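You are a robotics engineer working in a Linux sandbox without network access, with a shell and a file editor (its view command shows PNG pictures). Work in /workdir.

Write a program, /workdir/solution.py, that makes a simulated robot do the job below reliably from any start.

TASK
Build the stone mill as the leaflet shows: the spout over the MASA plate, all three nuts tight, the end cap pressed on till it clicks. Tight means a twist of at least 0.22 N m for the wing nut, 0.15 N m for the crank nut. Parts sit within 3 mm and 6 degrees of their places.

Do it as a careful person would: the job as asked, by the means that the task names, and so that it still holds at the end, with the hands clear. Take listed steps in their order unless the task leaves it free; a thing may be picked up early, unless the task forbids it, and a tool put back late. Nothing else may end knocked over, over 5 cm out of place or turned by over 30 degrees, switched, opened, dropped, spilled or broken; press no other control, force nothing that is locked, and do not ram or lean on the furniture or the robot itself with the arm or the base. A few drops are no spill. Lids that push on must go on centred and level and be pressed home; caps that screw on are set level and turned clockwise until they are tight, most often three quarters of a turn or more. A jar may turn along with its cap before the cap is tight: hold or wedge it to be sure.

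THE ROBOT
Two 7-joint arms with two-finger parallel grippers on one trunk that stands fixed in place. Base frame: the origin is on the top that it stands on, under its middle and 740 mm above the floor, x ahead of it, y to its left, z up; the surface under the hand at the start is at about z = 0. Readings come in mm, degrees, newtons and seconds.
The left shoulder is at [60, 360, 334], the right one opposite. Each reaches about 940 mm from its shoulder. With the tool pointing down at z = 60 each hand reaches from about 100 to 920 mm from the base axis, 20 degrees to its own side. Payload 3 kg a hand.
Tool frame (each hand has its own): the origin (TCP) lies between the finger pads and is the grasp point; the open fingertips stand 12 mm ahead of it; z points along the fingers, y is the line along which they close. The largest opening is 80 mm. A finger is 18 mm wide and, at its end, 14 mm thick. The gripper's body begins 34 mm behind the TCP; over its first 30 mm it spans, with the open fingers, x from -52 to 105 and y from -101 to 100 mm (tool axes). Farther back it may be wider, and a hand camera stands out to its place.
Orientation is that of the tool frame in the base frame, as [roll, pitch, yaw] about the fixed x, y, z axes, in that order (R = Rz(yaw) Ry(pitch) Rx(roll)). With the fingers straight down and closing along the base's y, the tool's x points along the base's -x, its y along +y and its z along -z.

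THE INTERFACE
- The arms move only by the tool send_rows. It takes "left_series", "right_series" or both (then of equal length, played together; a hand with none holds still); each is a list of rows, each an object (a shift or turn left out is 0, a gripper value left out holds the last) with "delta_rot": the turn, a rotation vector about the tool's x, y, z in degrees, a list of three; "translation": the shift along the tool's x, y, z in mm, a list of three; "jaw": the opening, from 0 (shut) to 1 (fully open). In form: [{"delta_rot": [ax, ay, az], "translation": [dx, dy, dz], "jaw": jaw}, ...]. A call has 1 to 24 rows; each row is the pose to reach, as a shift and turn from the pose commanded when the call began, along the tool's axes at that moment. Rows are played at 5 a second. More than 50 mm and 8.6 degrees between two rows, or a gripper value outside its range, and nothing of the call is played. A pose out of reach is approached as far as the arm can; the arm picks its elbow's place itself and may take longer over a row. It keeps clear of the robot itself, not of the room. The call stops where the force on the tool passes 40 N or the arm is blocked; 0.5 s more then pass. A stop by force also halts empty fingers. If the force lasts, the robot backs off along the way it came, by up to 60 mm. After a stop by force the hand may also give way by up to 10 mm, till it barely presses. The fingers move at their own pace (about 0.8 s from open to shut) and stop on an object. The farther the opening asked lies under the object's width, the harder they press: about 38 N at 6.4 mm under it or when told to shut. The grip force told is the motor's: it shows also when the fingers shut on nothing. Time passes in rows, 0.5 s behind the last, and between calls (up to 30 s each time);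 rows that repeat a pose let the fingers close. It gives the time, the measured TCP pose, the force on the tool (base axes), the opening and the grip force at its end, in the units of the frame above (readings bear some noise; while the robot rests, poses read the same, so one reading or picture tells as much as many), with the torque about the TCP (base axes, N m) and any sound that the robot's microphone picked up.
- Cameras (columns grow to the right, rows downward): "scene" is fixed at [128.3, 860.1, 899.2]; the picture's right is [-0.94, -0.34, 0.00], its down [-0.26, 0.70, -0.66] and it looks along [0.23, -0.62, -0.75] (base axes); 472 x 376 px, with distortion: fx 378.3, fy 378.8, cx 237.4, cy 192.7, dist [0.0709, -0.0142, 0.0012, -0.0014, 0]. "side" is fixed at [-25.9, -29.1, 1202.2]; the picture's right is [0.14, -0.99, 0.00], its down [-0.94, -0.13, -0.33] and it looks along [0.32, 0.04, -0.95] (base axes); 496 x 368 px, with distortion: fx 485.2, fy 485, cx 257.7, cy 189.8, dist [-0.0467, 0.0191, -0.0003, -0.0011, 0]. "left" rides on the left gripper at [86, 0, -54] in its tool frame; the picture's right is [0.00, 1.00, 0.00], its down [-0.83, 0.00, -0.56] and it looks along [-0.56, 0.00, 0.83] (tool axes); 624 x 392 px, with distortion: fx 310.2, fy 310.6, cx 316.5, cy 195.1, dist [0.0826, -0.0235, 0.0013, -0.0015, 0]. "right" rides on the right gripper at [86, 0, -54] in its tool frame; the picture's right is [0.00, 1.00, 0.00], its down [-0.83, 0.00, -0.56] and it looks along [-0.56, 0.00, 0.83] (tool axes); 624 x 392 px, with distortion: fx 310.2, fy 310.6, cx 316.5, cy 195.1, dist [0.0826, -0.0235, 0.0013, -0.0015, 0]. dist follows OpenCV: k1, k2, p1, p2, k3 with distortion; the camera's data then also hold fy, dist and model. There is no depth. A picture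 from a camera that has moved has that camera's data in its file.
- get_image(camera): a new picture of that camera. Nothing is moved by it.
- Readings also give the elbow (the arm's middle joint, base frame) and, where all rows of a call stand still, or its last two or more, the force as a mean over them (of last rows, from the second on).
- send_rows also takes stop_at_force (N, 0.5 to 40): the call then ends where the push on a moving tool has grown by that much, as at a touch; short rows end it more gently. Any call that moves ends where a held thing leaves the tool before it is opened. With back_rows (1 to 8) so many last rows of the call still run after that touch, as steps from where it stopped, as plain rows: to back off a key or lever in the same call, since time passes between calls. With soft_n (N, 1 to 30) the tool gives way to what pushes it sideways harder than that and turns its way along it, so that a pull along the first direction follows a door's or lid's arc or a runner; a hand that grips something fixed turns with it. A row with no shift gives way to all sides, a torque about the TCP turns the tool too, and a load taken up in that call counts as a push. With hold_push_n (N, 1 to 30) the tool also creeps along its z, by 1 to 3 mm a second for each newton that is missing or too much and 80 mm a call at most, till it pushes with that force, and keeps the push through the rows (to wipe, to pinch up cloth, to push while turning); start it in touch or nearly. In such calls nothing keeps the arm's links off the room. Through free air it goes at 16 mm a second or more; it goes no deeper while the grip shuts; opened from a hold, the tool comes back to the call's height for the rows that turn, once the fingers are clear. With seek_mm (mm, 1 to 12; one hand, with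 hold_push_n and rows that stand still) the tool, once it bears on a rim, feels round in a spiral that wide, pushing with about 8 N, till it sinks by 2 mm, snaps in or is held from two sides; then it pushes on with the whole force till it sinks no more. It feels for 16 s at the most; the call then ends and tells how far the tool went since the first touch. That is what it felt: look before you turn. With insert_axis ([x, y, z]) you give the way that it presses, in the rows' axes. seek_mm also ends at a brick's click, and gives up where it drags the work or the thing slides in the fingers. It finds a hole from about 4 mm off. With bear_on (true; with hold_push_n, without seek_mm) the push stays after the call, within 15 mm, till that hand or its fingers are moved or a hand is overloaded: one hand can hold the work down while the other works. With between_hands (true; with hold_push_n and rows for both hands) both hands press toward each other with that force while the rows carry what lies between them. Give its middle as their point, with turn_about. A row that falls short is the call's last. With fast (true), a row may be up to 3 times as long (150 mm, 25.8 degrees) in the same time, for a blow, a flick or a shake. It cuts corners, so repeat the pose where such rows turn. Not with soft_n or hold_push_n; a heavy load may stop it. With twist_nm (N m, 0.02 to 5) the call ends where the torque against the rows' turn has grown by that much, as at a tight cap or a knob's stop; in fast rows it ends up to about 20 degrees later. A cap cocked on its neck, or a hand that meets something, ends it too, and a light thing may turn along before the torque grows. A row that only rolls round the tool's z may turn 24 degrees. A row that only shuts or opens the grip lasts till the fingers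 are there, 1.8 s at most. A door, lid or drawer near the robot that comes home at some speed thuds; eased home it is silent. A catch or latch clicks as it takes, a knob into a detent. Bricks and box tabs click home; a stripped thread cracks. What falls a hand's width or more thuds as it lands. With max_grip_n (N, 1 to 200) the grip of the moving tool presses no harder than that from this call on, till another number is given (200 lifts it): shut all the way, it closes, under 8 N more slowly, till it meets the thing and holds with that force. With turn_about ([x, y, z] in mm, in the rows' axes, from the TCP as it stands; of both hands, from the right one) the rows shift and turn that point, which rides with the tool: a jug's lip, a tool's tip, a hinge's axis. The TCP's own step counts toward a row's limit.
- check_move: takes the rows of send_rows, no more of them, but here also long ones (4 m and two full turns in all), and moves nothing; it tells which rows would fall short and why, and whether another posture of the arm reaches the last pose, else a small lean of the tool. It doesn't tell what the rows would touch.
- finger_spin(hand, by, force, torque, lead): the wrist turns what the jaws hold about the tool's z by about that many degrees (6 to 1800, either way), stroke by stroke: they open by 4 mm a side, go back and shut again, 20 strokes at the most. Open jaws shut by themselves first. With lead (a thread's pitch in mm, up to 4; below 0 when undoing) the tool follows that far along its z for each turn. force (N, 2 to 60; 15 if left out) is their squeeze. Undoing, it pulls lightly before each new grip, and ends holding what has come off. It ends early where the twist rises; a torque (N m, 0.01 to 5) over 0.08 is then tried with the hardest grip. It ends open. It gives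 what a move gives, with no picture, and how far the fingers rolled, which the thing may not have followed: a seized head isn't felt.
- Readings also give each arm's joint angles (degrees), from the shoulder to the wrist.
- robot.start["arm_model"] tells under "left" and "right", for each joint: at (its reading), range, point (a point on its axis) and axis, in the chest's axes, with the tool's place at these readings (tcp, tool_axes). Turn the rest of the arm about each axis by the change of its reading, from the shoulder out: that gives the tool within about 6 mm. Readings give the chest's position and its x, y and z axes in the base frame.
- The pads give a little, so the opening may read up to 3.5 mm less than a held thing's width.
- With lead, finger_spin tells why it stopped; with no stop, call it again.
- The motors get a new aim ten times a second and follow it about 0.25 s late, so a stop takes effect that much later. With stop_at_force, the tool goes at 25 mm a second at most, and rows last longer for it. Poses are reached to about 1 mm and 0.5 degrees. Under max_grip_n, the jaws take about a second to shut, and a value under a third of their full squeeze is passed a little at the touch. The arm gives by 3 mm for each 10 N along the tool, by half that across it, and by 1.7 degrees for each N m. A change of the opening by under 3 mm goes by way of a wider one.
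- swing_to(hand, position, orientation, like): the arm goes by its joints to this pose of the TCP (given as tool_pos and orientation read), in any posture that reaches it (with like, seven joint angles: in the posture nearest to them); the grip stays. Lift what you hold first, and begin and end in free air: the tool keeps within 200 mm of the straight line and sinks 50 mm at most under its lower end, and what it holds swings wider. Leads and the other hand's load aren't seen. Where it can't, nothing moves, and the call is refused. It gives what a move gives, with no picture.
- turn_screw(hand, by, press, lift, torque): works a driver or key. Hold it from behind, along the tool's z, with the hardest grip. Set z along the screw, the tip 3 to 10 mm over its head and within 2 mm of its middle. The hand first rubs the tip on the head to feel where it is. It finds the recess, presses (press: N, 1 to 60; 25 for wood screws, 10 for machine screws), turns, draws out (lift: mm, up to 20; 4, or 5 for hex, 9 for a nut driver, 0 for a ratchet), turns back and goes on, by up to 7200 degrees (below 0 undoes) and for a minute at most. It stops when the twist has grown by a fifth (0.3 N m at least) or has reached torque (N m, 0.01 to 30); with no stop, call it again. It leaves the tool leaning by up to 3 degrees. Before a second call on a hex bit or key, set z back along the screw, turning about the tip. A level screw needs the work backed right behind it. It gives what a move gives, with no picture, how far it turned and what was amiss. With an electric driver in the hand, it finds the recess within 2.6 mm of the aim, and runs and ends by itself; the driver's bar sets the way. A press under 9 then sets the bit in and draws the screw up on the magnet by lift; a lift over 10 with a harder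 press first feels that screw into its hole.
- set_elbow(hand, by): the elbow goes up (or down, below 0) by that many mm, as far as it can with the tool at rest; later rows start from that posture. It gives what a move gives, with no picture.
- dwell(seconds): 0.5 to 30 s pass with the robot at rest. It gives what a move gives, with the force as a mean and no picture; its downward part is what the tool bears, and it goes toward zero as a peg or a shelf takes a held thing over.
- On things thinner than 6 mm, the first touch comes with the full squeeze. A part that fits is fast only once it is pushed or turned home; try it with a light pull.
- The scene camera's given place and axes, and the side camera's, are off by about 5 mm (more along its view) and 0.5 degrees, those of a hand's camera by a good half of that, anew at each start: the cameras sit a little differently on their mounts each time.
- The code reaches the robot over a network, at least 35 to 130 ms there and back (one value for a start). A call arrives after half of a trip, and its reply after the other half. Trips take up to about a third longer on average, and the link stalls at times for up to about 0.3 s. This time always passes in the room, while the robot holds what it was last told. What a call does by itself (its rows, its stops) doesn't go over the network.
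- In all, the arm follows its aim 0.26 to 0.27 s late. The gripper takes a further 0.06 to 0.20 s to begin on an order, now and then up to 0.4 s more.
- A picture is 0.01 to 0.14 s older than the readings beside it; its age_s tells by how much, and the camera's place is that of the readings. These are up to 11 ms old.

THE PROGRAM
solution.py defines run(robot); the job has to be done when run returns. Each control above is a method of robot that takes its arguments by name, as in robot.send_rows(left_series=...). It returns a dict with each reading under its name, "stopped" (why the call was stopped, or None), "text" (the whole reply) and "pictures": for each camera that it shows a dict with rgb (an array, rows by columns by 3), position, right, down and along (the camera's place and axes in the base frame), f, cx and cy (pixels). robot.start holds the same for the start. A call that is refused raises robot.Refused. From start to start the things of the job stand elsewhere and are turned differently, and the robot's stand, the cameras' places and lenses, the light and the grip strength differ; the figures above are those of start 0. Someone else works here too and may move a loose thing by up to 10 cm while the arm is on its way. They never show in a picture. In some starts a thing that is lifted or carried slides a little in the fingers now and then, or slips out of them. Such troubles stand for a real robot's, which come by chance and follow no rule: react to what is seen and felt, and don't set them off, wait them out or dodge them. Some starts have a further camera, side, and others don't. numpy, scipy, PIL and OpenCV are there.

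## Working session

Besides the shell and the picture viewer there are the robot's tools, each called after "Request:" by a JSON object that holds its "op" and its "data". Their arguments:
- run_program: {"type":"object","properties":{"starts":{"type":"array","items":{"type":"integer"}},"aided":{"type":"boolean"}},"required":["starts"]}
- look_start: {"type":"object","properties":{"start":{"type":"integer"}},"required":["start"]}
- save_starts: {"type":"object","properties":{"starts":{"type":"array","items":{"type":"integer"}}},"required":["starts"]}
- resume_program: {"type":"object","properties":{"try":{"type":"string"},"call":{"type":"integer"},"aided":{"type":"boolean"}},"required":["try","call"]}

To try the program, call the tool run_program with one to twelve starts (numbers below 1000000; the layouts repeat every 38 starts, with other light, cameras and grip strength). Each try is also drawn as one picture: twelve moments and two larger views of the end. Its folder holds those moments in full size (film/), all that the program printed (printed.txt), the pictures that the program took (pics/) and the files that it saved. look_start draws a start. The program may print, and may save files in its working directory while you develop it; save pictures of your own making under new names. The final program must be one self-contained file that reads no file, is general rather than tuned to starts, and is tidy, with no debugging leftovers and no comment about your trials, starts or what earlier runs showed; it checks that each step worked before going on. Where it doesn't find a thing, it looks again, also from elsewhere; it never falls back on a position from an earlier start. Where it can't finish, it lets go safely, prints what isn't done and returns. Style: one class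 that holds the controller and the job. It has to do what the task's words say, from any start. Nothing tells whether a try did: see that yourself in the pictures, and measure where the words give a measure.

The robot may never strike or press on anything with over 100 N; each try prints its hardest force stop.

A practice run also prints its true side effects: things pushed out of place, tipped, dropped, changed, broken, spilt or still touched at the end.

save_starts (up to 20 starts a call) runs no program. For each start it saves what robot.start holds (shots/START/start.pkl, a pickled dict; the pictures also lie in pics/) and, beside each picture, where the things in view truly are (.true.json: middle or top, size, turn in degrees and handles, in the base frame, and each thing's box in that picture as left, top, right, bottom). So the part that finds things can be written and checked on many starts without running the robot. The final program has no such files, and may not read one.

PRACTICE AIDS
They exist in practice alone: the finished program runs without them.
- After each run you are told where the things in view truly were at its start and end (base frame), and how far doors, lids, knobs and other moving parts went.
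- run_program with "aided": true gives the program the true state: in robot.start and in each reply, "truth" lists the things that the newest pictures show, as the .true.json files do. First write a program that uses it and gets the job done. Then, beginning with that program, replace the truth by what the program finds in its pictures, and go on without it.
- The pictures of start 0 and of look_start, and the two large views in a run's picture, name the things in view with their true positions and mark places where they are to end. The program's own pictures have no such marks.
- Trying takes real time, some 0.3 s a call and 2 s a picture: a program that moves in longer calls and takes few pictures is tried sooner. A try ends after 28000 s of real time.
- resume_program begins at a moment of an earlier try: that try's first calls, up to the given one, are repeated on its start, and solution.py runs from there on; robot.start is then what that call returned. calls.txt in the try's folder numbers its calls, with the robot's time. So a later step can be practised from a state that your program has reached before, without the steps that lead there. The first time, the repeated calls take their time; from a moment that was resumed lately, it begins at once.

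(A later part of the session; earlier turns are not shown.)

```bash
cd /workdir && cat src/f_kinds.py src/m_motion.py
```

```text
# ---------------------------------------------------------------- the kinds of parts and how to hold them

def pinch(point, azimuth, lean, width, cost=0.0, spare=11, roll=0.0, exact=True):
    """A grasp in a part's frame. The fingers close across the azimuth; a positive lean lifts the camera.

    A grasp that is not exact serves only to move the part about on the table.
    """
    pose = shift(*point) @ turn(z=azimuth) @ turn(x=roll) @ turn(y=lean) @ DOWN
    return Record(pose=pose, width=width, opening=min(width + spare, 80), offset=0.0, cost=cost, exact=exact)


def over(floor, lean):
    """The height of the tool when its leaning fingertips are just over a floor."""
    return floor + TIP * np.cos(np.radians(lean)) + 9 * abs(np.sin(np.radians(lean)))


def lowest_tip(tool):
    return tool[2, 3] + TIP * tool[2, 2] - 9 * abs(tool[2, 0])


def round_pinches(floor, width, leans, exact_leans, step=15, x=0, cost=0.0):
    return [pinch((x, 0, over(floor, lean)), azimuth, lean, width, cost + abs(lean) / 25, exact=lean in exact_leans)
            for azimuth, lean in product(range(0, 360, step), leans)]


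def turned(grasp, angle):
    return Record(**{**vars(grasp), "pose": turn(z=angle) @ grasp.pose})


def filling(shape):
    """Balls that cover the shape, for keeping it clear of things while it is carried."""
    step = np.clip(norm(shape.high - shape.low) / 14, 5, 13)
    axes = [np.linspace(low + 2, high - 2, int((high - low) / step) + 2) for low, high in zip(shape.low, shape.high)]
    points = np.array(list(product(*axes)))
    points = points[distance(shape, points) < 0.45 * step]
    return np.c_[points, np.full(len(points), 0.4 * step)]


def kind(shape, colours, level, period, grasps, outline_period=None, rest=np.eye(4)):
    """level is the height at which it shows best; period is the turn that leaves it as it was, 0 if any does."""
    return Record(shape=shape, colours=colours, level=level, period=period, grasps=grasps, rest=rest,
                  balls=filling(shape), outline_period=period if outline_period is None else outline_period)


SIDES = (0, 180)
LEANS = (0, 20, -20, 40, -40, 55)
KINDS = {
    "trough": kind(TROUGH, (GREY,), 12, 360, [
        turned(pinch((0, 78.1, over(5.5, lean)), side, lean, 3, abs(lean) / 20, 24), angle)
        for angle, side, lean in product(range(120, 421, 10), SIDES, (0, 20, -20))]),
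    "runner stone": kind(RUNNER, (GREY, RED), 26, 90, round_pinches(29, 52, (42, 62), (42, 62), 5, cost=-1.5) + round_pinches(29, 52, (0, 20), ()), 0),
    "bed stone": kind(BED, (GREY,), 26, 90, [
        turned(pinch((0, 35.5, over(14.5, lean)), side, lean, 38, abs(lean) / 15, 14), angle)
        for angle, side, lean in product(range(0, 360, 90), SIDES, (0, 12, -12))], 0),
    "hopper": kind(HOPPER, (GREY,), 42, 0, [
        turned(pinch((0, 52.5, 48), side, lean, 3, abs(lean) / 20, 50, 39 if side else -39), angle)
        for angle, side, lean in product(range(0, 360, 15), SIDES, (0, 20, -20))]),
    "bridge": kind(BRIDGE, (RED,), 12, 180, [
        pinch((x, 0, over(1, lean)), side, lean, 26, abs(lean) / 30 + abs(x) / 40)
        for x, side, lean in product((-55, -45, -35, 35, 45, 55), SIDES, (0, 15, -15, 30, -30))]),
    "spindle": kind(SPINDLE, (GREY,), 12, 90, [
        turned(pinch((np.sign(lean) * (over(1, 90 - abs(lean)) - 6), 0, z), 0, lean, 12, (z - 95) / 12 + abs(lean) / 60), angle)
        for angle, z, lean in product(range(0, 360, 90), (97, 108), (-90, -75, -60, -48, 68, 78, 90))],
        360, shift(-95, 0, 6) @ turn(y=90)),
    "crank": kind(CRANK, (RED,), 12, 360, [
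        pinch((x, 0, over(floor, lean)), side, lean, width, abs(lean) / 25 + (x == 0) / 2)
        for (x, floor, width), side, lean in product(((-30, 1, 16), (0, 3, 24)), SIDES, LEANS)]
        + round_pinches(42, 7.6, LEANS, (), 30, -CRANK_ARM, 2)),
    "feed worm": kind(WORM, (GREY,), 42, 90, round_pinches(30, 25, (44, 56), (44, 56), 5, cost=-1.5) + round_pinches(24, 25, LEANS, ()), 0),
    "grip": kind(GRIP, (HANDLE,), 42, 0, round_pinches(28, 26, LEANS, (0, 20, -20))),
    "bush": kind(BUSH, (BRASS, GLARE), 12, 0, round_pinches(13.5, 28, LEANS, (0,))),
    "crank nut": kind(CRANK_NUT, (BRASS, GLARE), 12, 0, round_pinches(5, 26, LEANS, (0,))),
    "wing nut": kind(WING_NUT, (GREY,), 12, 180, round_pinches(3.5, 16, LEANS, (0,), 180) + [
        turned(grasp, 90) for grasp in round_pinches(6, 36, LEANS, (), 180, cost=1)]),
    "end cap": kind(CAP, (GREY,), 12, 0, round_pinches(2, 19, LEANS, (0, 20, -20))),
}
RAKES = [pinch((0, 26, over(3, lean)), -90 if lean > 0 else 90, lean, 50, abs(lean) / 20) for lean in (-5, -15, -25, 15, 30, 40)]

for name, sort in KINDS.items():
    sort.push = {"runner stone": 4, "feed worm": 4, "grip": 5, "bush": 4}.get(name, 3)
    sort.slack = {"trough": 1.2, "bed stone": 1.5, "runner stone": 10, "feed worm": 8, "crank": 8, "bridge": 0.5}.get(name, 0)
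    sort.pivot = 5 if name in ("trough", "spindle", "crank", "bridge", "bed stone", "hopper") else 1
    sort.leeway = {"spindle": (18, 5, 25), "bridge": (8, 5, 20), "wing nut": (3, 25, 25), "trough": (3, 4, 0), "bed stone": (2, 3, 0), "hopper": (2, 4, 0),
                   "crank": (3, 5, 0), "runner stone": (3, 15, 8), "feed worm": (4.5, 15, 4), "grip": (4.5, 15, 3)}.get(name, (5, 15, 25))
    sort.short = {"runner stone": 7, "feed worm": 2.5}.get(name, 0)


def spiral(radius, slack, phase):
    """Offsets (x, y, turn) that wind out to the radius and come back to the middle, while they rock by the slack."""
    count = int(np.clip(6 * radius + 2, 10, 22))
    shares = np.sqrt(np.arange(1, count + 1) / count)
    angles = phase + shares * min(count * 2.6 / radius, 2 * np.pi * radius / 0.9)
    out = np.c_[radius * shares * np.cos(angles), radius * shares * np.sin(angles), slack * np.sin(np.arange(1, count + 1) * 2 * np.pi / count)]
    return np.vstack([out, 0.4 * out[-1], np.zeros(3)])


def part_span(shape):
    return (shape.high - shape.low)[:2].max()


def like_poses(pose, sort):
    """The poses in which a part of this kind looks and fits the same."""
    return [pose @ turn(z=angle) for angle in range(0, 360, sort.period or 30)]


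# ---------------------------------------------------------------- the controller and the job

Trouble = RuntimeError


class MillBuilder:
    HANDS = ("left", "right")

    def __init__(self, robot):
        self.robot = robot
        self.state = dict(robot.start)
        chest = shift(*self.state["chest position"])
        chest[:3, :3] = Rotation.from_matrix(np.array(self.state["chest axes"]).T).as_matrix()
        self.arms = {hand: make_arm(self.state["arm_model"][hand], chest) for hand in self.HANDS}
        self.stand = [(POLE, np.eye(4))] + [(PEDESTAL, shift(*arm.shoulder[:2])) for arm in self.arms.values()]
        self.guards = [(PEDESTAL_GUARD, pose) for _, pose in self.stand[1:]]
        self.mount = {hand: np.eye(4) for hand in self.HANDS}
        self.bias = {hand: np.eye(4) for hand in self.HANDS}
        self.aim = {hand: self.reading(hand) for hand in self.HANDS}
        self.load = {hand: None for hand in self.HANDS}
        self.sounds = []
        self.random = np.random.default_rng(0)
        self.parts = {name: self.new_part(name) for name in ORDER}
        self.fixtures, self.clutter, self.wall, self.base = {}, None, 670.0, None

    # ------------------------------------------------------------ readings and single moves

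    def call(self, control, **arguments):
        reply = getattr(self.robot, control)(**arguments)
        self.state.update(reply)
        self.sounds += [line for line in reply["text"].splitlines() if line.startswith("heard")]
        return reply

    def tool(self, hand):
        """The tool's pose, as the hand's camera last bore it out."""
        return self.bias[hand] @ self.reading(hand)

    def reading(self, hand):
        pose = shift(*self.state[hand + "_tool_pos"])
        pose[:3, :3] = Rotation.from_euler("xyz", self.state[hand + "_orientation"], degrees=True).as_matrix()
        return pose

    def joints(self, hand):
        return np.array(self.state[hand + "_joint angles"], float)

    def opening(self, hand):
        return float(self.state[hand + "_opening"])

    def other(self, hand):
        return self.HANDS[hand == "left"]

    def look(self, hand):
        view = make_view(self.robot.get_image(camera=hand)["pictures"][hand], self.opening(hand))
        view.hand, view.reading = hand, self.reading(hand)
        view.camera = view.told @ self.mount[hand]
        self.bias[hand] = view.tool @ inv(view.reading)
        return view

    def play(self, hand, steps, opening=None, **options):
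        """Plays poses given from the commanded pose; returns why the robot stopped, if it did."""
        rows = [dict(translation=six[:3].tolist(), delta_rot=six[3:].tolist()) for six in map(untwist, steps)]
        if opening is not None:
            for row, jaw in zip(rows, np.broadcast_to(opening, len(rows))):
                row["jaw"] = float(np.clip(jaw / 80, 0, 1))
        stopped = self.call("send_rows", **{hand + "_series": rows}, **options)["stopped"]
        self.expect(hand, None if stopped else self.aim[hand] @ steps[-1])
        return stopped

    def expect(self, hand, aim):
        """Keeps track of the commanded pose, which the arm reaches only to a millimetre or so."""
        held = aim is not None and norm(untwist(inv(aim) @ self.reading(hand))) < 5
        self.aim[hand] = aim if held else self.reading(hand)

    def follow(self, hand, poses, opening=None, **options):
        """Moves through tool poses, one to a row; returns why the robot stopped, if it did."""
        for first in range(0, len(poses), 24):
            some = np.array(poses[first:first + 24])
            stopped = self.play(hand, inv(self.commanded(hand)) @ some, opening, **options)
            self.check_load(hand)
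            if stopped:
                return stopped
            if norm(untwist(inv(self.tool(hand)) @ some[-1])) > 9:
                raise Trouble(f"the {hand} arm fell short of its aim")
        return None

    def commanded(self, hand):
        return self.bias[hand] @ self.aim[hand]

    def glide(self, hand, *legs, **options):
        """Moves straight from pose to pose; each leg is a pose and the mm to go in a row."""
        poses = [self.commanded(hand)]
        for goal, pace in legs:
            start, way = poses[-1], untwist(inv(poses[-1]) @ goal)
            count = int(np.ceil(max(norm(way[:3]) / pace, norm(way[3:]) / 6, 1)))
            poses += [start @ twist(way * k / count) for k in range(1, count + 1)]
        return self.follow(hand, poses[1:], **options)

    def bear_down(self, hand, poses, push, **options):
        """Plays the level part of the poses while the tool sinks or bears down with a steady push."""
        start, poses = self.aim[hand], inv(self.bias[hand]) @ np.array(poses)
        poses[:, 2, 3] = start[2, 3]
        stopped = self.play(hand, inv(start) @ poses, hold_push_n=push, insert_axis=(-start[2, :3]).tolist(), **options)
        self.expect(hand, None if stopped else raised(poses[-1], self.reading(hand)[2, 3] - start[2, 3]))
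        self.check_load(hand)
        return stopped

    def check_load(self, hand):
        load = self.load[hand]
        if load:
            load.part.trail = load.part.trail[-1:] + [apply(self.carried(hand), load.part.shape.middle)]
            if self.opening(hand) < max(load.opening - 6, load.opening / 3):
                load.part.pose, self.load[hand] = None, None
                raise Trouble(f"the {load.part.name} slipped out of the fingers")

    def set_jaws(self, hand, opening, **options):
        return self.play(hand, [np.eye(4)], opening, **options)

    # ------------------------------------------------------------ room to move

    def bodies(self, without=()):
        held = [load.part.name for load in self.load.values() if load]
        parts = [(part.shape, part.pose) for name, part in self.parts.items()
                 if part.pose is not None and name not in without and name not in held]
        return parts + list(self.fixtures.values())

    def gaps(self, middles, radii, bodies, floor=0.0):
        """The least gap between balls and the room, for each of n placings."""
        gap = np.minimum(body_distance(bodies, middles, radii + 40), self.wall - middles[..., 0])
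        gap = np.minimum(gap, middles[..., 2] - floor)
        if self.clutter:
            cells = np.moveaxis(middles - self.clutter.corner, -1, 0) / self.clutter.cell
            gap = np.minimum(gap, ndimage.map_coordinates(self.clutter.distances, cells, order=1, cval=1e3))
        return np.minimum((gap - radii).min(-1), 40)

    def hand_gaps(self, poses, openings):
        bodies = self.bodies() + self.stand
        return np.minimum(self.gaps(placed_balls(poses, HAND_BALLS), HAND_BALLS[:, 3], bodies + self.guards),
                          self.gaps(placed_fingers(poses, openings), FINGER_BALLS[:, 3], bodies))

    def robot_balls(self, hand, joints):
        arm = self.arms[hand]
        middles = np.concatenate([link_balls(arm, joints), placed_balls(tool_poses(arm, joints), HAND_HULL)], 1)
        return middles, np.r_[arm.balls[:, 3], HAND_HULL[:, 3]], np.r_[arm.ball_link, [6] * len(HAND_HULL)]

    def arm_gaps(self, hand, joints, partner=True):
        """The least gap between the arm's links and the room, its own trunk and the other arm."""
        middles, radii, links = self.robot_balls(hand, joints)
        moving, far, trunk = (links > 1) & (links < 6), links > 3, links == 1
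        gap = self.gaps(middles[:, moving], radii[moving], self.bodies() + self.stand)
        gap = np.minimum(gap, self.gaps(middles[:, trunk], radii[trunk], self.stand[:1]))
        gap = np.minimum(gap, ball_gaps(middles[:, far], radii[far], middles[:, trunk], radii[trunk]) + 4)
        apart = norm(middles[..., :2] - self.arms[self.other(hand)].shoulder[:2], axis=2) - radii
        gap = np.minimum(gap, np.where((links < 6) | (middles[..., 2] > 215), apart - KEEP_OFF, 40).min(1))
        if partner:
            others, other_radii, _ = self.robot_balls(self.other(hand), self.joints(self.other(hand))[None])
            gap = np.minimum(gap, ball_gaps(middles, radii, others, other_radii) - 10)
        return gap

    def travel_gaps(self, hand, joints):
        poses = tool_poses(self.arms[hand], joints)
        gap = np.minimum(self.arm_gaps(hand, joints), self.hand_gaps(poses, self.opening(hand)))
        load = self.load[hand]
        if load:
            balls = load.part.kind.balls
            middles = placed_balls(poses @ load.pose, balls)
            others, radii, _ = self.robot_balls(self.other(hand), self.joints(self.other(hand))[None])
            gap = np.minimum(gap, self.gaps(middles, balls[:, 3], self.bodies() + self.stand))
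            gap = np.minimum(gap, ball_gaps(middles, balls[:, 3], others, radii))
        return gap

    def postures(self, hand, chains, partner=False):
        """The best joints for each chain of poses (n, k, 4, 4) that the arm can follow, and their costs."""
        arm, count = self.arms[hand], len(chains)
        seeds = posture_seeds(arm, chains[:, 0])
        owner = np.repeat(np.arange(count), seeds.shape[1])
        joints, reached = solve_joints(arm, chains[owner, 0], seeds.reshape(-1, 7), comfort=0.5)
        owner, joints = owner[reached], joints[reached]
        first, cost = joints, np.zeros(len(owner))
        for k in range(chains.shape[1]):
            if not len(owner):
                break
            moved, reached = solve_joints(arm, chains[owner, k], joints, rounds=6 * (k > 0))
            gap = self.arm_gaps(hand, moved, partner)
            cost = np.maximum(cost, posture_cost(arm, moved) + (np.maximum(30 - gap, 0) / 20) ** 2)
            good = reached & (gap > 8) & (joint_room(arm, moved).min(1) > 3) & (np.abs(moved - joints).max(1) < 50)
            owner, joints, first, cost = owner[good], moved[good], first[good], cost[good]
        cost = cost + np.abs(first - self.joints(hand)).sum(1) / 2000 + np.maximum(-arm.side * chains[owner, 0, 1, 3] - 80, 0) / 100
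        best, costs = np.zeros((count, 7)), np.full(count, np.inf)
        for k in np.argsort(-cost):
            best[owner[k]], costs[owner[k]] = first[k], cost[k]
        return best, costs

    def passable(self, hand, ends, end_gaps, margin):
        """Whether the straight way between two postures keeps the margin, or near an end at least that end's room."""
        way = np.linspace(*ends, int(np.abs(ends[1] - ends[0]).max() / 2) + 3)[1:-1]
        needed = np.minimum((np.array(end_gaps) - 2 + 0.8 * np.abs(way[:, None] - ends).max(2)).min(1), margin)
        return all((self.travel_gaps(hand, way[k::4]) > needed[k::4]).all() for k in (2, 0, 1, 3) if k < len(way))

    def retreat(self, hand, joints, margin):
        """Postures that lead in small steps from a tight place up and out to where there is room."""
        arm, way, step = self.arms[hand], [joints], np.zeros(7)
        least = gap = self.travel_gaps(hand, joints[None])[0]
        while gap < margin + 4 and len(way) < 40:
            lift = solve_joints(arm, raised(tool_poses(arm, way[-1]), 14), way[-1][None], 6, 0.1)[0][0] - way[-1]
            steps = np.repeat([lift, step, 0 * step], 20, 0) + self.random.normal(size=(60, 7)) * np.tile(np.arange(20), 3)[:, None] / 7
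            steps *= 5 / np.maximum(np.abs(steps).max(1, keepdims=True), 5)
            tries = np.clip(way[-1] + steps, arm.limits[0] + 3, arm.limits[1] - 3)
            gaps = self.travel_gaps(hand, tries)
            best = np.argmax(gaps + tool_poses(arm, tries)[:, 2, 3] / 12 - 100 * (gaps < least - 1))
            step, gap = tries[best] - way[-1], gaps[best]
            way.append(tries[best])
        return way

    def connect(self, hand, ends, margin):
        """The shortest waypoints between two roomy postures in a growing net of further ones, or None."""
        arm, nodes, checked, fresh, lifted = self.arms[hand], list(ends), {}, [], ends
        margin = min(margin, self.travel_gaps(hand, ends).min() - 3)

        def passable(i, j):
            if (i, j) not in checked:
                checked[i, j] = checked[j, i] = self.passable(hand, np.array([nodes[i], nodes[j]]), (40, 40), margin)
            return checked[i, j]

        for height in (70, 150, 240):
            lifted = solve_joints(arm, raised(tool_poses(arm, ends), height), lifted, comfort=0.3)[0]
            fresh += list(lifted)
        bearings = -arm.side * np.degrees(np.arctan2(*(tool_poses(arm, ends)[:, :2, 3] - arm.shoulder[:2]).T[::-1]))
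        fresh += [np.r_[bearing, READY, spin] for bearing in (*bearings, 0) for spin in ends[:, 6]]
        for _ in range(6):
            fresh = np.clip(fresh, arm.limits[0] + 4, arm.limits[1] - 4)
            nodes += list(fresh[self.travel_gaps(hand, fresh) > margin + 2])
            lengths = norm((np.array(nodes)[:, None] - nodes) * (1, 1, 1, 1, 0.6, 0.6, 0.3), axis=2) ** 1.1 + 15
            for _ in range(80):
                for pair in (pair for pair, good in checked.items() if not good):
                    lengths[pair] = 0
                way, before = [0], dijkstra(lengths, indices=1, return_predecessors=True)[1]
                while before[way[-1]] >= 0:
                    way.append(before[way[-1]])
                if len(way) == 1:
                    break
                if all(passable(i, j) for i, j in zip(way, way[1:])):
                    return [nodes[k] for k in way]
            pairs = np.array(nodes)[self.random.integers(len(nodes), size=(2, 40))]
            fresh = between_points(*pairs, self.random.uniform(0, 0.5, (40, 1))) + self.random.normal(0, 15, (40, 7))
        return None

    def plan_path(self, hand, goal, margin=28):
        """Joint waypoints from here to the goal that keep clear of everything, or None."""
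        ends = np.array([self.joints(hand), goal])
        if self.passable(hand, ends, self.travel_gaps(hand, ends), margin):
            return [goal]
        head, tail = (self.retreat(hand, end, margin) for end in ends)
        middle = self.connect(hand, np.array([head[-1], tail[-1]]), margin)
        if middle is None:
            return None
        nodes = np.array(head[:-1] + middle + tail[-2::-1])
        gaps, way = self.travel_gaps(hand, nodes), [0]
        while way[-1] < len(nodes) - 1:
            pairs = ([way[-1], k] for k in range(len(nodes) - 1, way[-1] + 1, -1))
            way.append(next((pair[1] for pair in pairs if self.passable(hand, nodes[pair], gaps[pair], margin)), way[-1] + 1))
        return list(nodes[way[1:]])

    def swing(self, hand, goal):
        """Goes straight to these joints, in legs so plain that the robot takes that very way; tells if it got there."""
        way = np.linspace(self.joints(hand), goal, int(np.abs(goal - self.joints(hand)).max() / 3) + 2)
        poses = tool_poses(self.arms[hand], way)
        places, at = poses[:, :3, 3], 0
        while at < len(way) - 1:
            end = at + 1
            for k in range(at + 2, len(way)):
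                leg = places[at:k + 1]
                if (k - at > (12 if leg[:, 2].min() < 300 else 30) or leg[:, 2].min() < min(leg[0, 2], leg[-1, 2]) - 20
                        or norm(leg - np.linspace(leg[0], leg[-1], len(leg)), axis=1).max() > 90):
                    break
                end = k
            angles = Rotation.from_matrix(poses[end, :3, :3]).as_euler("xyz", degrees=True)
            try:
                stopped = self.call("swing_to", hand=hand, position=places[end].tolist(), orientation=angles.tolist(),
                                    like=way[end].tolist())["stopped"]
                self.expect(hand, None if stopped else poses[end])
            except self.robot.Refused:
                end = min(end, at + 8)
                fine = tool_poses(self.arms[hand], np.linspace(way[at], way[end], 3 * (end - at) + 1))
                stopped = self.play(hand, inv(fine[0]) @ fine[1:])
            self.check_load(hand)
            if stopped:
                raise Trouble(f"the {hand} arm was stopped on its way: {stopped}")
            if norm(np.subtract(*link_balls(self.arms[hand], np.array([self.joints(hand), way[end]]))), axis=1).max() > 30:
                return False
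            at = end
        return True

    def travel(self, hand, goal):
        """Takes the arm to these joints, first sending the other arm away unless it holds something."""
        if not self.load[self.other(hand)]:
            self.park(self.other(hand))
        pose = tool_poses(self.arms[hand], goal)[0]
        for _ in range(5):
            path = self.plan_path(hand, goal) or self.plan_path(hand, goal, 16)
            if path is None:
                break
            if all(self.swing(hand, joints) for joints in path) or norm(untwist(inv(self.reading(hand)) @ pose)) < 3:
                return
        raise Trouble(f"there is no free way for the {hand} arm")

    def parked(self, hand):
        return np.abs(self.joints(hand)[:6] - np.r_[-65, READY]).max() < 12

    def park(self, hand):
        """Folds the arm away to its own side."""
        goal = np.r_[-65, READY, np.clip(self.joints(hand)[6], -120, 30)]
        if not self.parked(hand):
            all(self.swing(hand, joints) for joints in self.plan_path(hand, goal) or ())

    def reach(self, hands, choices, costs):
        """Takes the best suited of the hands to the best of several tool poses; returns that hand, if any gets there."""
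        choices, ways = np.array(choices), []
        for hand in hands:
            room = self.hand_gaps(choices, self.opening(hand))
            fits = np.flatnonzero(room > 10)
            if len(fits):
                joints, effort = self.postures(hand, choices[fits, None])
                effort += costs[fits] + (40 - room[fits]) / 20 + np.abs(joints - self.joints(hand)).max(1) / 100
                effort += 0.7 * self.parked(hand) + np.maximum(-self.arms[hand].side * choices[fits, 1, 3], 0) / 150
                ways.append((effort.min(), hand, joints[effort.argmin()]))
        effort, hand, joints = min(ways, key=lambda way: way[0], default=(np.inf, None, None))
        if np.isinf(effort):
            return None
        self.travel(hand, joints)
        return hand
```

```bash
cd /workdir && cat src/o_plan.py src/p_steps.py
```

```text
    # ------------------------------------------------------------ choosing a hand and a grasp

    def grasp_gaps(self, part, poses, tools, openings, rise):
        """The room that the hand has on its way up from each tool pose, with the part left at each pose."""
        seated = [other for other in self.parts.values() if other.seated and other is not part]
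        near = [(other.shape, other.pose) for other in seated]
        loose = self.bodies([other.name for other in seated + [part]]) + self.stand
        itself, back = [(part.shape, np.eye(4))], inv(poses)
        gap = np.full(len(tools), 40.0)
        for height in np.linspace(0, rise, int(rise / 20) + 2):
            rows = np.flatnonzero(gap > 0)
            if not len(rows):
                break
            placed = raised(tools[rows], height)
            local, fingers = back[rows] @ placed, placed_fingers(placed, openings[rows])
            snug = np.min([body_distance(near, fingers, 10), fingers[..., 2],
                           body_distance(itself, placed_fingers(local, openings[rows]), 10)], 0) - FINGER_BALLS[:, 3]
            gap[rows] = np.min([gap[rows], 100 * snug.min(1), self.gaps(fingers, FINGER_BALLS[:, 3], loose, -50),
                                self.gaps(placed_balls(placed, HAND_BALLS), HAND_BALLS[:, 3], near + loose + self.guards),
                                (body_distance(itself, placed_balls(local, HAND_BALLS), 60) - HAND_BALLS[:, 3]).min(1) + 3], 0)
        return gap

    def stations(self, part, poses, grasps, rise):
        """How hard it is for each hand to come down on the part at each pose with each grasp, and its joints above."""
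        poses, size = np.array(poses), (2, len(poses), len(grasps))
        tools = (poses[:, None] @ np.array([grasp.pose for grasp in grasps])).reshape(-1, 4, 4)
        _, first, same = np.unique(np.round(tools.reshape(-1, 16) * 100 + 0.123), True, True, axis=0)
        openings = np.array([grasp.opening for grasp in grasps])[first % len(grasps)]
        gap = self.grasp_gaps(part, poses[first // len(grasps)], tools[first], openings, rise)
        roomy = np.flatnonzero(gap > 2)
        joints, costs = np.zeros((2, len(first), 7)), np.full((2, len(first)), np.inf)
        chains = np.stack([raised(tools[first[roomy]], height) for height in np.linspace(rise, 0, int(rise / 70) + 2)], 1)
        for k, hand in enumerate(self.HANDS if len(roomy) else ()):
            joints[k, roomy], costs[k, roomy] = self.postures(hand, chains)
        costs += (np.clip(14 - gap, 0, 20) / 7) ** 2
        for hand, tool in part.shunned:
            apart = inv(tool) @ tools[first]
            costs[self.HANDS.index(hand)] += 3 * np.exp(-norm(apart[:, :3, 3], axis=1) / 60 - 3 * (3 - apart[:, :3, :3].trace(0, 1, 2)))
        return Record(poses=poses, grasps=grasps, costs=costs[:, same].reshape(size), joints=joints[:, same].reshape(*size, 7))

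    @staticmethod
    def varied(part, grasp, change):
        """The grasp slid, turned, set off sideways and leaned by shares of its leeway; it draws the part along as it shuts."""
        tool = part.pose @ grasp.pose
        slide, spin, offset, lean = change * (*part.kind.leeway, 25)
        moved = tool @ turn(y=lean)
        middle = tool[:3, 3] + slide * (1 + norm(moved[:2, 2])) * unit(np.cross(tool[:3, 1], (0, 0, 1)))
        moved = shift(*middle) @ turn(z=spin) @ shift(*-tool[:3, 3]) @ moved @ shift(y=offset)
        moved = raised(moved, lowest_tip(tool) - lowest_tip(moved))
        opening = min(max(grasp.opening - 4, grasp.width + 6) + 2 * abs(offset), 80)
        return Record(pose=inv(part.pose) @ moved, width=grasp.width, opening=opening, offset=offset, exact=False,
                      cost=1 + tilt_of(moved @ DOWN) / 30 + abs(offset) / 15 + abs(change[0]))

    def holds(self, part):
        """The handiest ways to take the part from where it lies; if the usual grasps are hard, roomier ones are bred from them."""
        rise = self.pick_rise(part)
        usual = self.handiest(self.stations(part, [part.pose], part.kind.grasps, rise), 12)
        if self.least_cost(usual) < 5.5:
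            return usual
        upper = [grasp for grasp in part.kind.grasps if (part.pose @ grasp.pose)[2, 2] < -0.3]
        parents, changes, grasps = self.random.integers(len(upper), size=1200), self.random.uniform(-1, 1, (1200, 4)), []
        changes[::2, 2] = 0
        for spread in (0.3, 0.2, 0.1):
            brood = [self.varied(part, upper[k], change) for k, change in zip(parents, changes)]
            gap = self.grasp_gaps(part, np.array([part.pose] * len(brood)), np.array([part.pose @ grasp.pose for grasp in brood]),
                                  np.array([grasp.opening for grasp in brood]), rise)
            roomiest = np.argsort(-np.minimum(gap, 10), kind="stable")[:150]
            grasps += [brood[k] for k in roomiest]
            parents = np.repeat(parents[roomiest], 8)
            changes = np.clip(np.repeat(changes[roomiest], 8, 0) + self.random.normal(0, spread, (1200, 4)), -1, 1)
        return self.handiest(self.stations(part, [part.pose], usual.grasps + grasps, rise), 12)

    def plan_rake(self, part):
        """The best way to draw the bridge sideways over the table, with the fingertips behind it, to where it can be grasped."""
        moves, rise, balls = [], self.pick_rise(part), part.kind.balls
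        for side, length in product(SIDES, (45, 70)):
            rakes = [turned(grasp, side) for grasp in RAKES]
            there = part.pose @ shift(y=length if side else -length)
            starts, ends = (self.stations(part, [pose], rakes, rise) for pose in (part.pose, there))
            room = self.gaps(placed_balls(there[None], balls), balls[:, 3], self.bodies([part.name]) + self.stand, -500)[0]
            after = min(self.least_cost(self.stations(part, [there], part.kind.grasps, rise)), 20)
            moves.append(self.best_transfer(starts, ends, self.transfer_costs(starts, ends) + after + max(10 - room, 0), False))
        return min(moves, key=lambda move: move.cost)

    @staticmethod
    def least_cost(stations):
        return (stations.costs + [grasp.cost for grasp in stations.grasps]).min(initial=np.inf)

    @staticmethod
    def handiest(stations, count):
        """The same stations with only the grasps that suit them best."""
        costs = stations.costs.min((0, 1)) + [grasp.cost for grasp in stations.grasps]
        keep = [k for k in np.argsort(costs)[:count] if np.isfinite(costs[k])]
        return Record(poses=stations.poses, grasps=[stations.grasps[k] for k in keep],
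                      costs=stations.costs[:, :, keep], joints=stations.joints[:, :, keep])

    @staticmethod
    def transfer_costs(starts, ends):
        """The cost of each transfer, by hand, pose at the start, pose at the end and grasp."""
        swivel = np.abs(starts.joints[:, :, None] - ends.joints[:, None])[..., [2, 4]].sum(-1) / 150
        return starts.costs[:, :, None] + ends.costs[:, None] + swivel + [grasp.cost for grasp in starts.grasps]

    def best_transfer(self, starts, ends, costs, final):
        h, _, i, k = np.unravel_index(costs.argmin(), costs.shape)
        return Record(hand=self.HANDS[h], grasp=starts.grasps[k], pose=ends.poses[i], cost=costs.min(), final=final,
                      pick_joints=starts.joints[h, 0, k], place_joints=ends.joints[h, i, k])

    def pick_rise(self, part):
        if part.on_mill:
            return max(self.step_for(part).way[-1, 2] + 16 - part.pose[2, 3], 30)
        return max(60.0, apply(part.pose, part.kind.balls[:, :3])[:, 2].max() + 15)

    def seat_stations(self, part, step):
        ends = self.handiest(self.stations(part, step.poses, [g for g in part.kind.grasps if g.exact], step.rise), 300)
        if not ends.grasps:
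            raise Trouble(f"no hand can reach the seat of the {part.name}")
        return ends

    def plan_direct(self, part, ends):
        starts = self.stations(part, [part.pose], ends.grasps, self.pick_rise(part))
        return self.best_transfer(starts, ends, self.transfer_costs(starts, ends), True)

    def plan_carry(self, hand, poses, rise):
        """The best transfer of the held part, just as it sits in the fingers, to one of the poses."""
        load, side = self.load[hand], self.HANDS.index(hand)
        grasp = Record(**{**vars(load.grasp), "pose": inv(load.pose)})
        spots = self.stations(load.part, poses, [grasp], rise)
        joints = spots.joints[side, :, 0]
        costs = spots.costs[side, :, 0] + np.abs(joints - self.joints(hand))[:, [2, 4]].sum(1) / 150
        return Record(hand=hand, grasp=grasp, pose=poses[costs.argmin()], place_joints=joints[costs.argmin()], cost=costs.min())

    def free_poses(self, part):
        """Poses on the open table in which the part can be put down, in groups by place, the handiest first."""
        spots = table_grid((160, 600), (self.base[1, 3] - 500, self.base[1, 3] + 440), 25).reshape(-1, 3)
        yaws = range(0, part.kind.outline_period or part.kind.period or 1, 15 if part.kind.period == 90 else 30)
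        poses = np.array([[shift(*spot) @ turn(z=yaw) @ part.kind.rest for yaw in yaws] for spot in spots])
        balls = part.kind.balls[::max(1, len(part.kind.balls) // 40)]
        bodies = self.bodies([part.name]) + self.stand + [(KEEP_FREE, self.base)]
        room = self.gaps(placed_balls(poses.reshape(-1, 4, 4), balls), balls[:, 3] + 20, bodies, -500).reshape(len(spots), -1)
        costs = np.hypot(spots[:, 0] - 400, (spots[:, 1] - part.pose[1, 3] / 2) / 2) / 150 - room.max(1) / 15
        chosen = []
        for k in np.argsort(costs):
            if room[k].max() > 0 and all(norm(spots[k] - spots[other]) > 90 for other in chosen):
                chosen.append(k)
        return [poses[k, room[k] > 0] for k in chosen[:10]]

    def plan_relay(self, part, ends):
        """The best transfer to a spot on the table from which the seat can be reached; its cost is that of both ways."""
        starts, ends, best = self.holds(part), self.handiest(ends, 16), Record(cost=np.inf)
        for tried, poses in enumerate(self.free_poses(part) if starts.grasps else ()):
            onward = self.transfer_costs(self.stations(part, poses, ends.grasps, self.pick_rise(part)), ends).min((0, 2, 3))
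            for k in np.argsort(onward)[:3]:
                if onward[k] < best.cost:
                    spots = self.stations(part, like_poses(poses[k], part.kind), starts.grasps, 40)
                    relay = self.best_transfer(starts, spots, self.transfer_costs(starts, spots) + onward[k], False)
                    best = min(best, relay, key=lambda transfer: transfer.cost)
            if best.cost < starts.costs.min() + ends.costs.min() + 4 + tried:
                break
        return best

    def plan_transfer(self, part, step):
        """The best way to take the part to its seat, or else to a spot from which there is one."""
        ends = self.seat_stations(part, step)
        best = self.plan_direct(part, ends)
        if best.cost > ends.costs.min() + 6 + 6 * part.relays:
            relay = self.plan_relay(part, ends)
            best = relay if relay.cost + 3 < best.cost else best
        if np.isinf(best.cost):
            raise Trouble(f"no hand can take hold of the {part.name}")
        return best

    # ------------------------------------------------------------ where each part belongs

    def on_spindle(self, height):
        """The pose on the spindle's axis at this height; the spindle leans until the bush is in."""
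        spindle = self.parts["spindle"]
        return (spindle.pose if spindle.seated else raised(self.base, SPINDLE_FOOT)) @ shift(z=height - SPINDLE_FOOT)

    def step_for(self, part):
        """The poses in which the part is let go, and the way down to them from where it first meets its mate.

        The way is a list of points that rise; short tells how far the part slides on by itself.
        """
        name, mill, top = part.sort, self.base, SPINDLE_FOOT + SPINDLE.high[2]
        runner, crank = self.parts["runner stone"], self.parts["crank"]
        short = part.kind.short
        if name == "wing nut":
            taken = [other.pose[:3, 3] for other in self.parts.values() if other.sort == name and other.seated]
            posts = [mill @ shift(0, y, 160) for y in (POST_Y, -POST_Y)]
            seat = next(post for post in posts if all(norm(post[:3, 3] - place) > 50 for place in taken))
            way = [seat @ shift(z=5.5)]
        elif name in ("grip", "end cap"):
            pin = crank.pose @ shift(-CRANK_ARM)
            seat, way = pin @ shift(z=9.7 if name == "grip" else 66), [pin @ shift(z=CRANK.high[2])]
        elif name in ("trough", "bed stone", "spindle"):
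            height, entry = {"trough": (18, 34), "bed stone": (21.5, 42), "spindle": (SPINDLE_FOOT, 52)}[name]
            seat, way = raised(mill, height), [raised(mill, entry)]
        elif name == "hopper":
            seat = shift(*runner.pose[:2, 3], 79.5)
            way = [raised(seat, top - 79.5)]
        elif name == "bridge":
            seat, way = raised(mill, 140) @ turn(z=90), [raised(mill, 168), self.on_spindle(184), self.on_spindle(top)]
        elif name == "bush":
            seat, way = raised(mill, 140), [raised(mill, 154), self.on_spindle(160), self.on_spindle(top)]
        else:
            height = {"runner stone": 51.5, "feed worm": 66, "crank": CRANK_FOOT, "crank nut": top - 5}[name]
            seat, way = self.on_spindle(height + short), [self.on_spindle(top)]
        period = {"spindle": 5, "crank": 90, "wing nut": 15}.get(name, part.kind.period or 15)
        way = np.array([pose[:3, 3] for pose in [seat] + way])
        return Record(poses=[seat @ turn(z=angle) for angle in range(0, 360, period)], way=way, short=short,
                      free={"hopper": 95, "spindle": 16, "bed stone": 7}.get(name, 0),
                      rise=(170 if name == "trough" else way[-1, 2] + 16) - seat[2, 3])
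```

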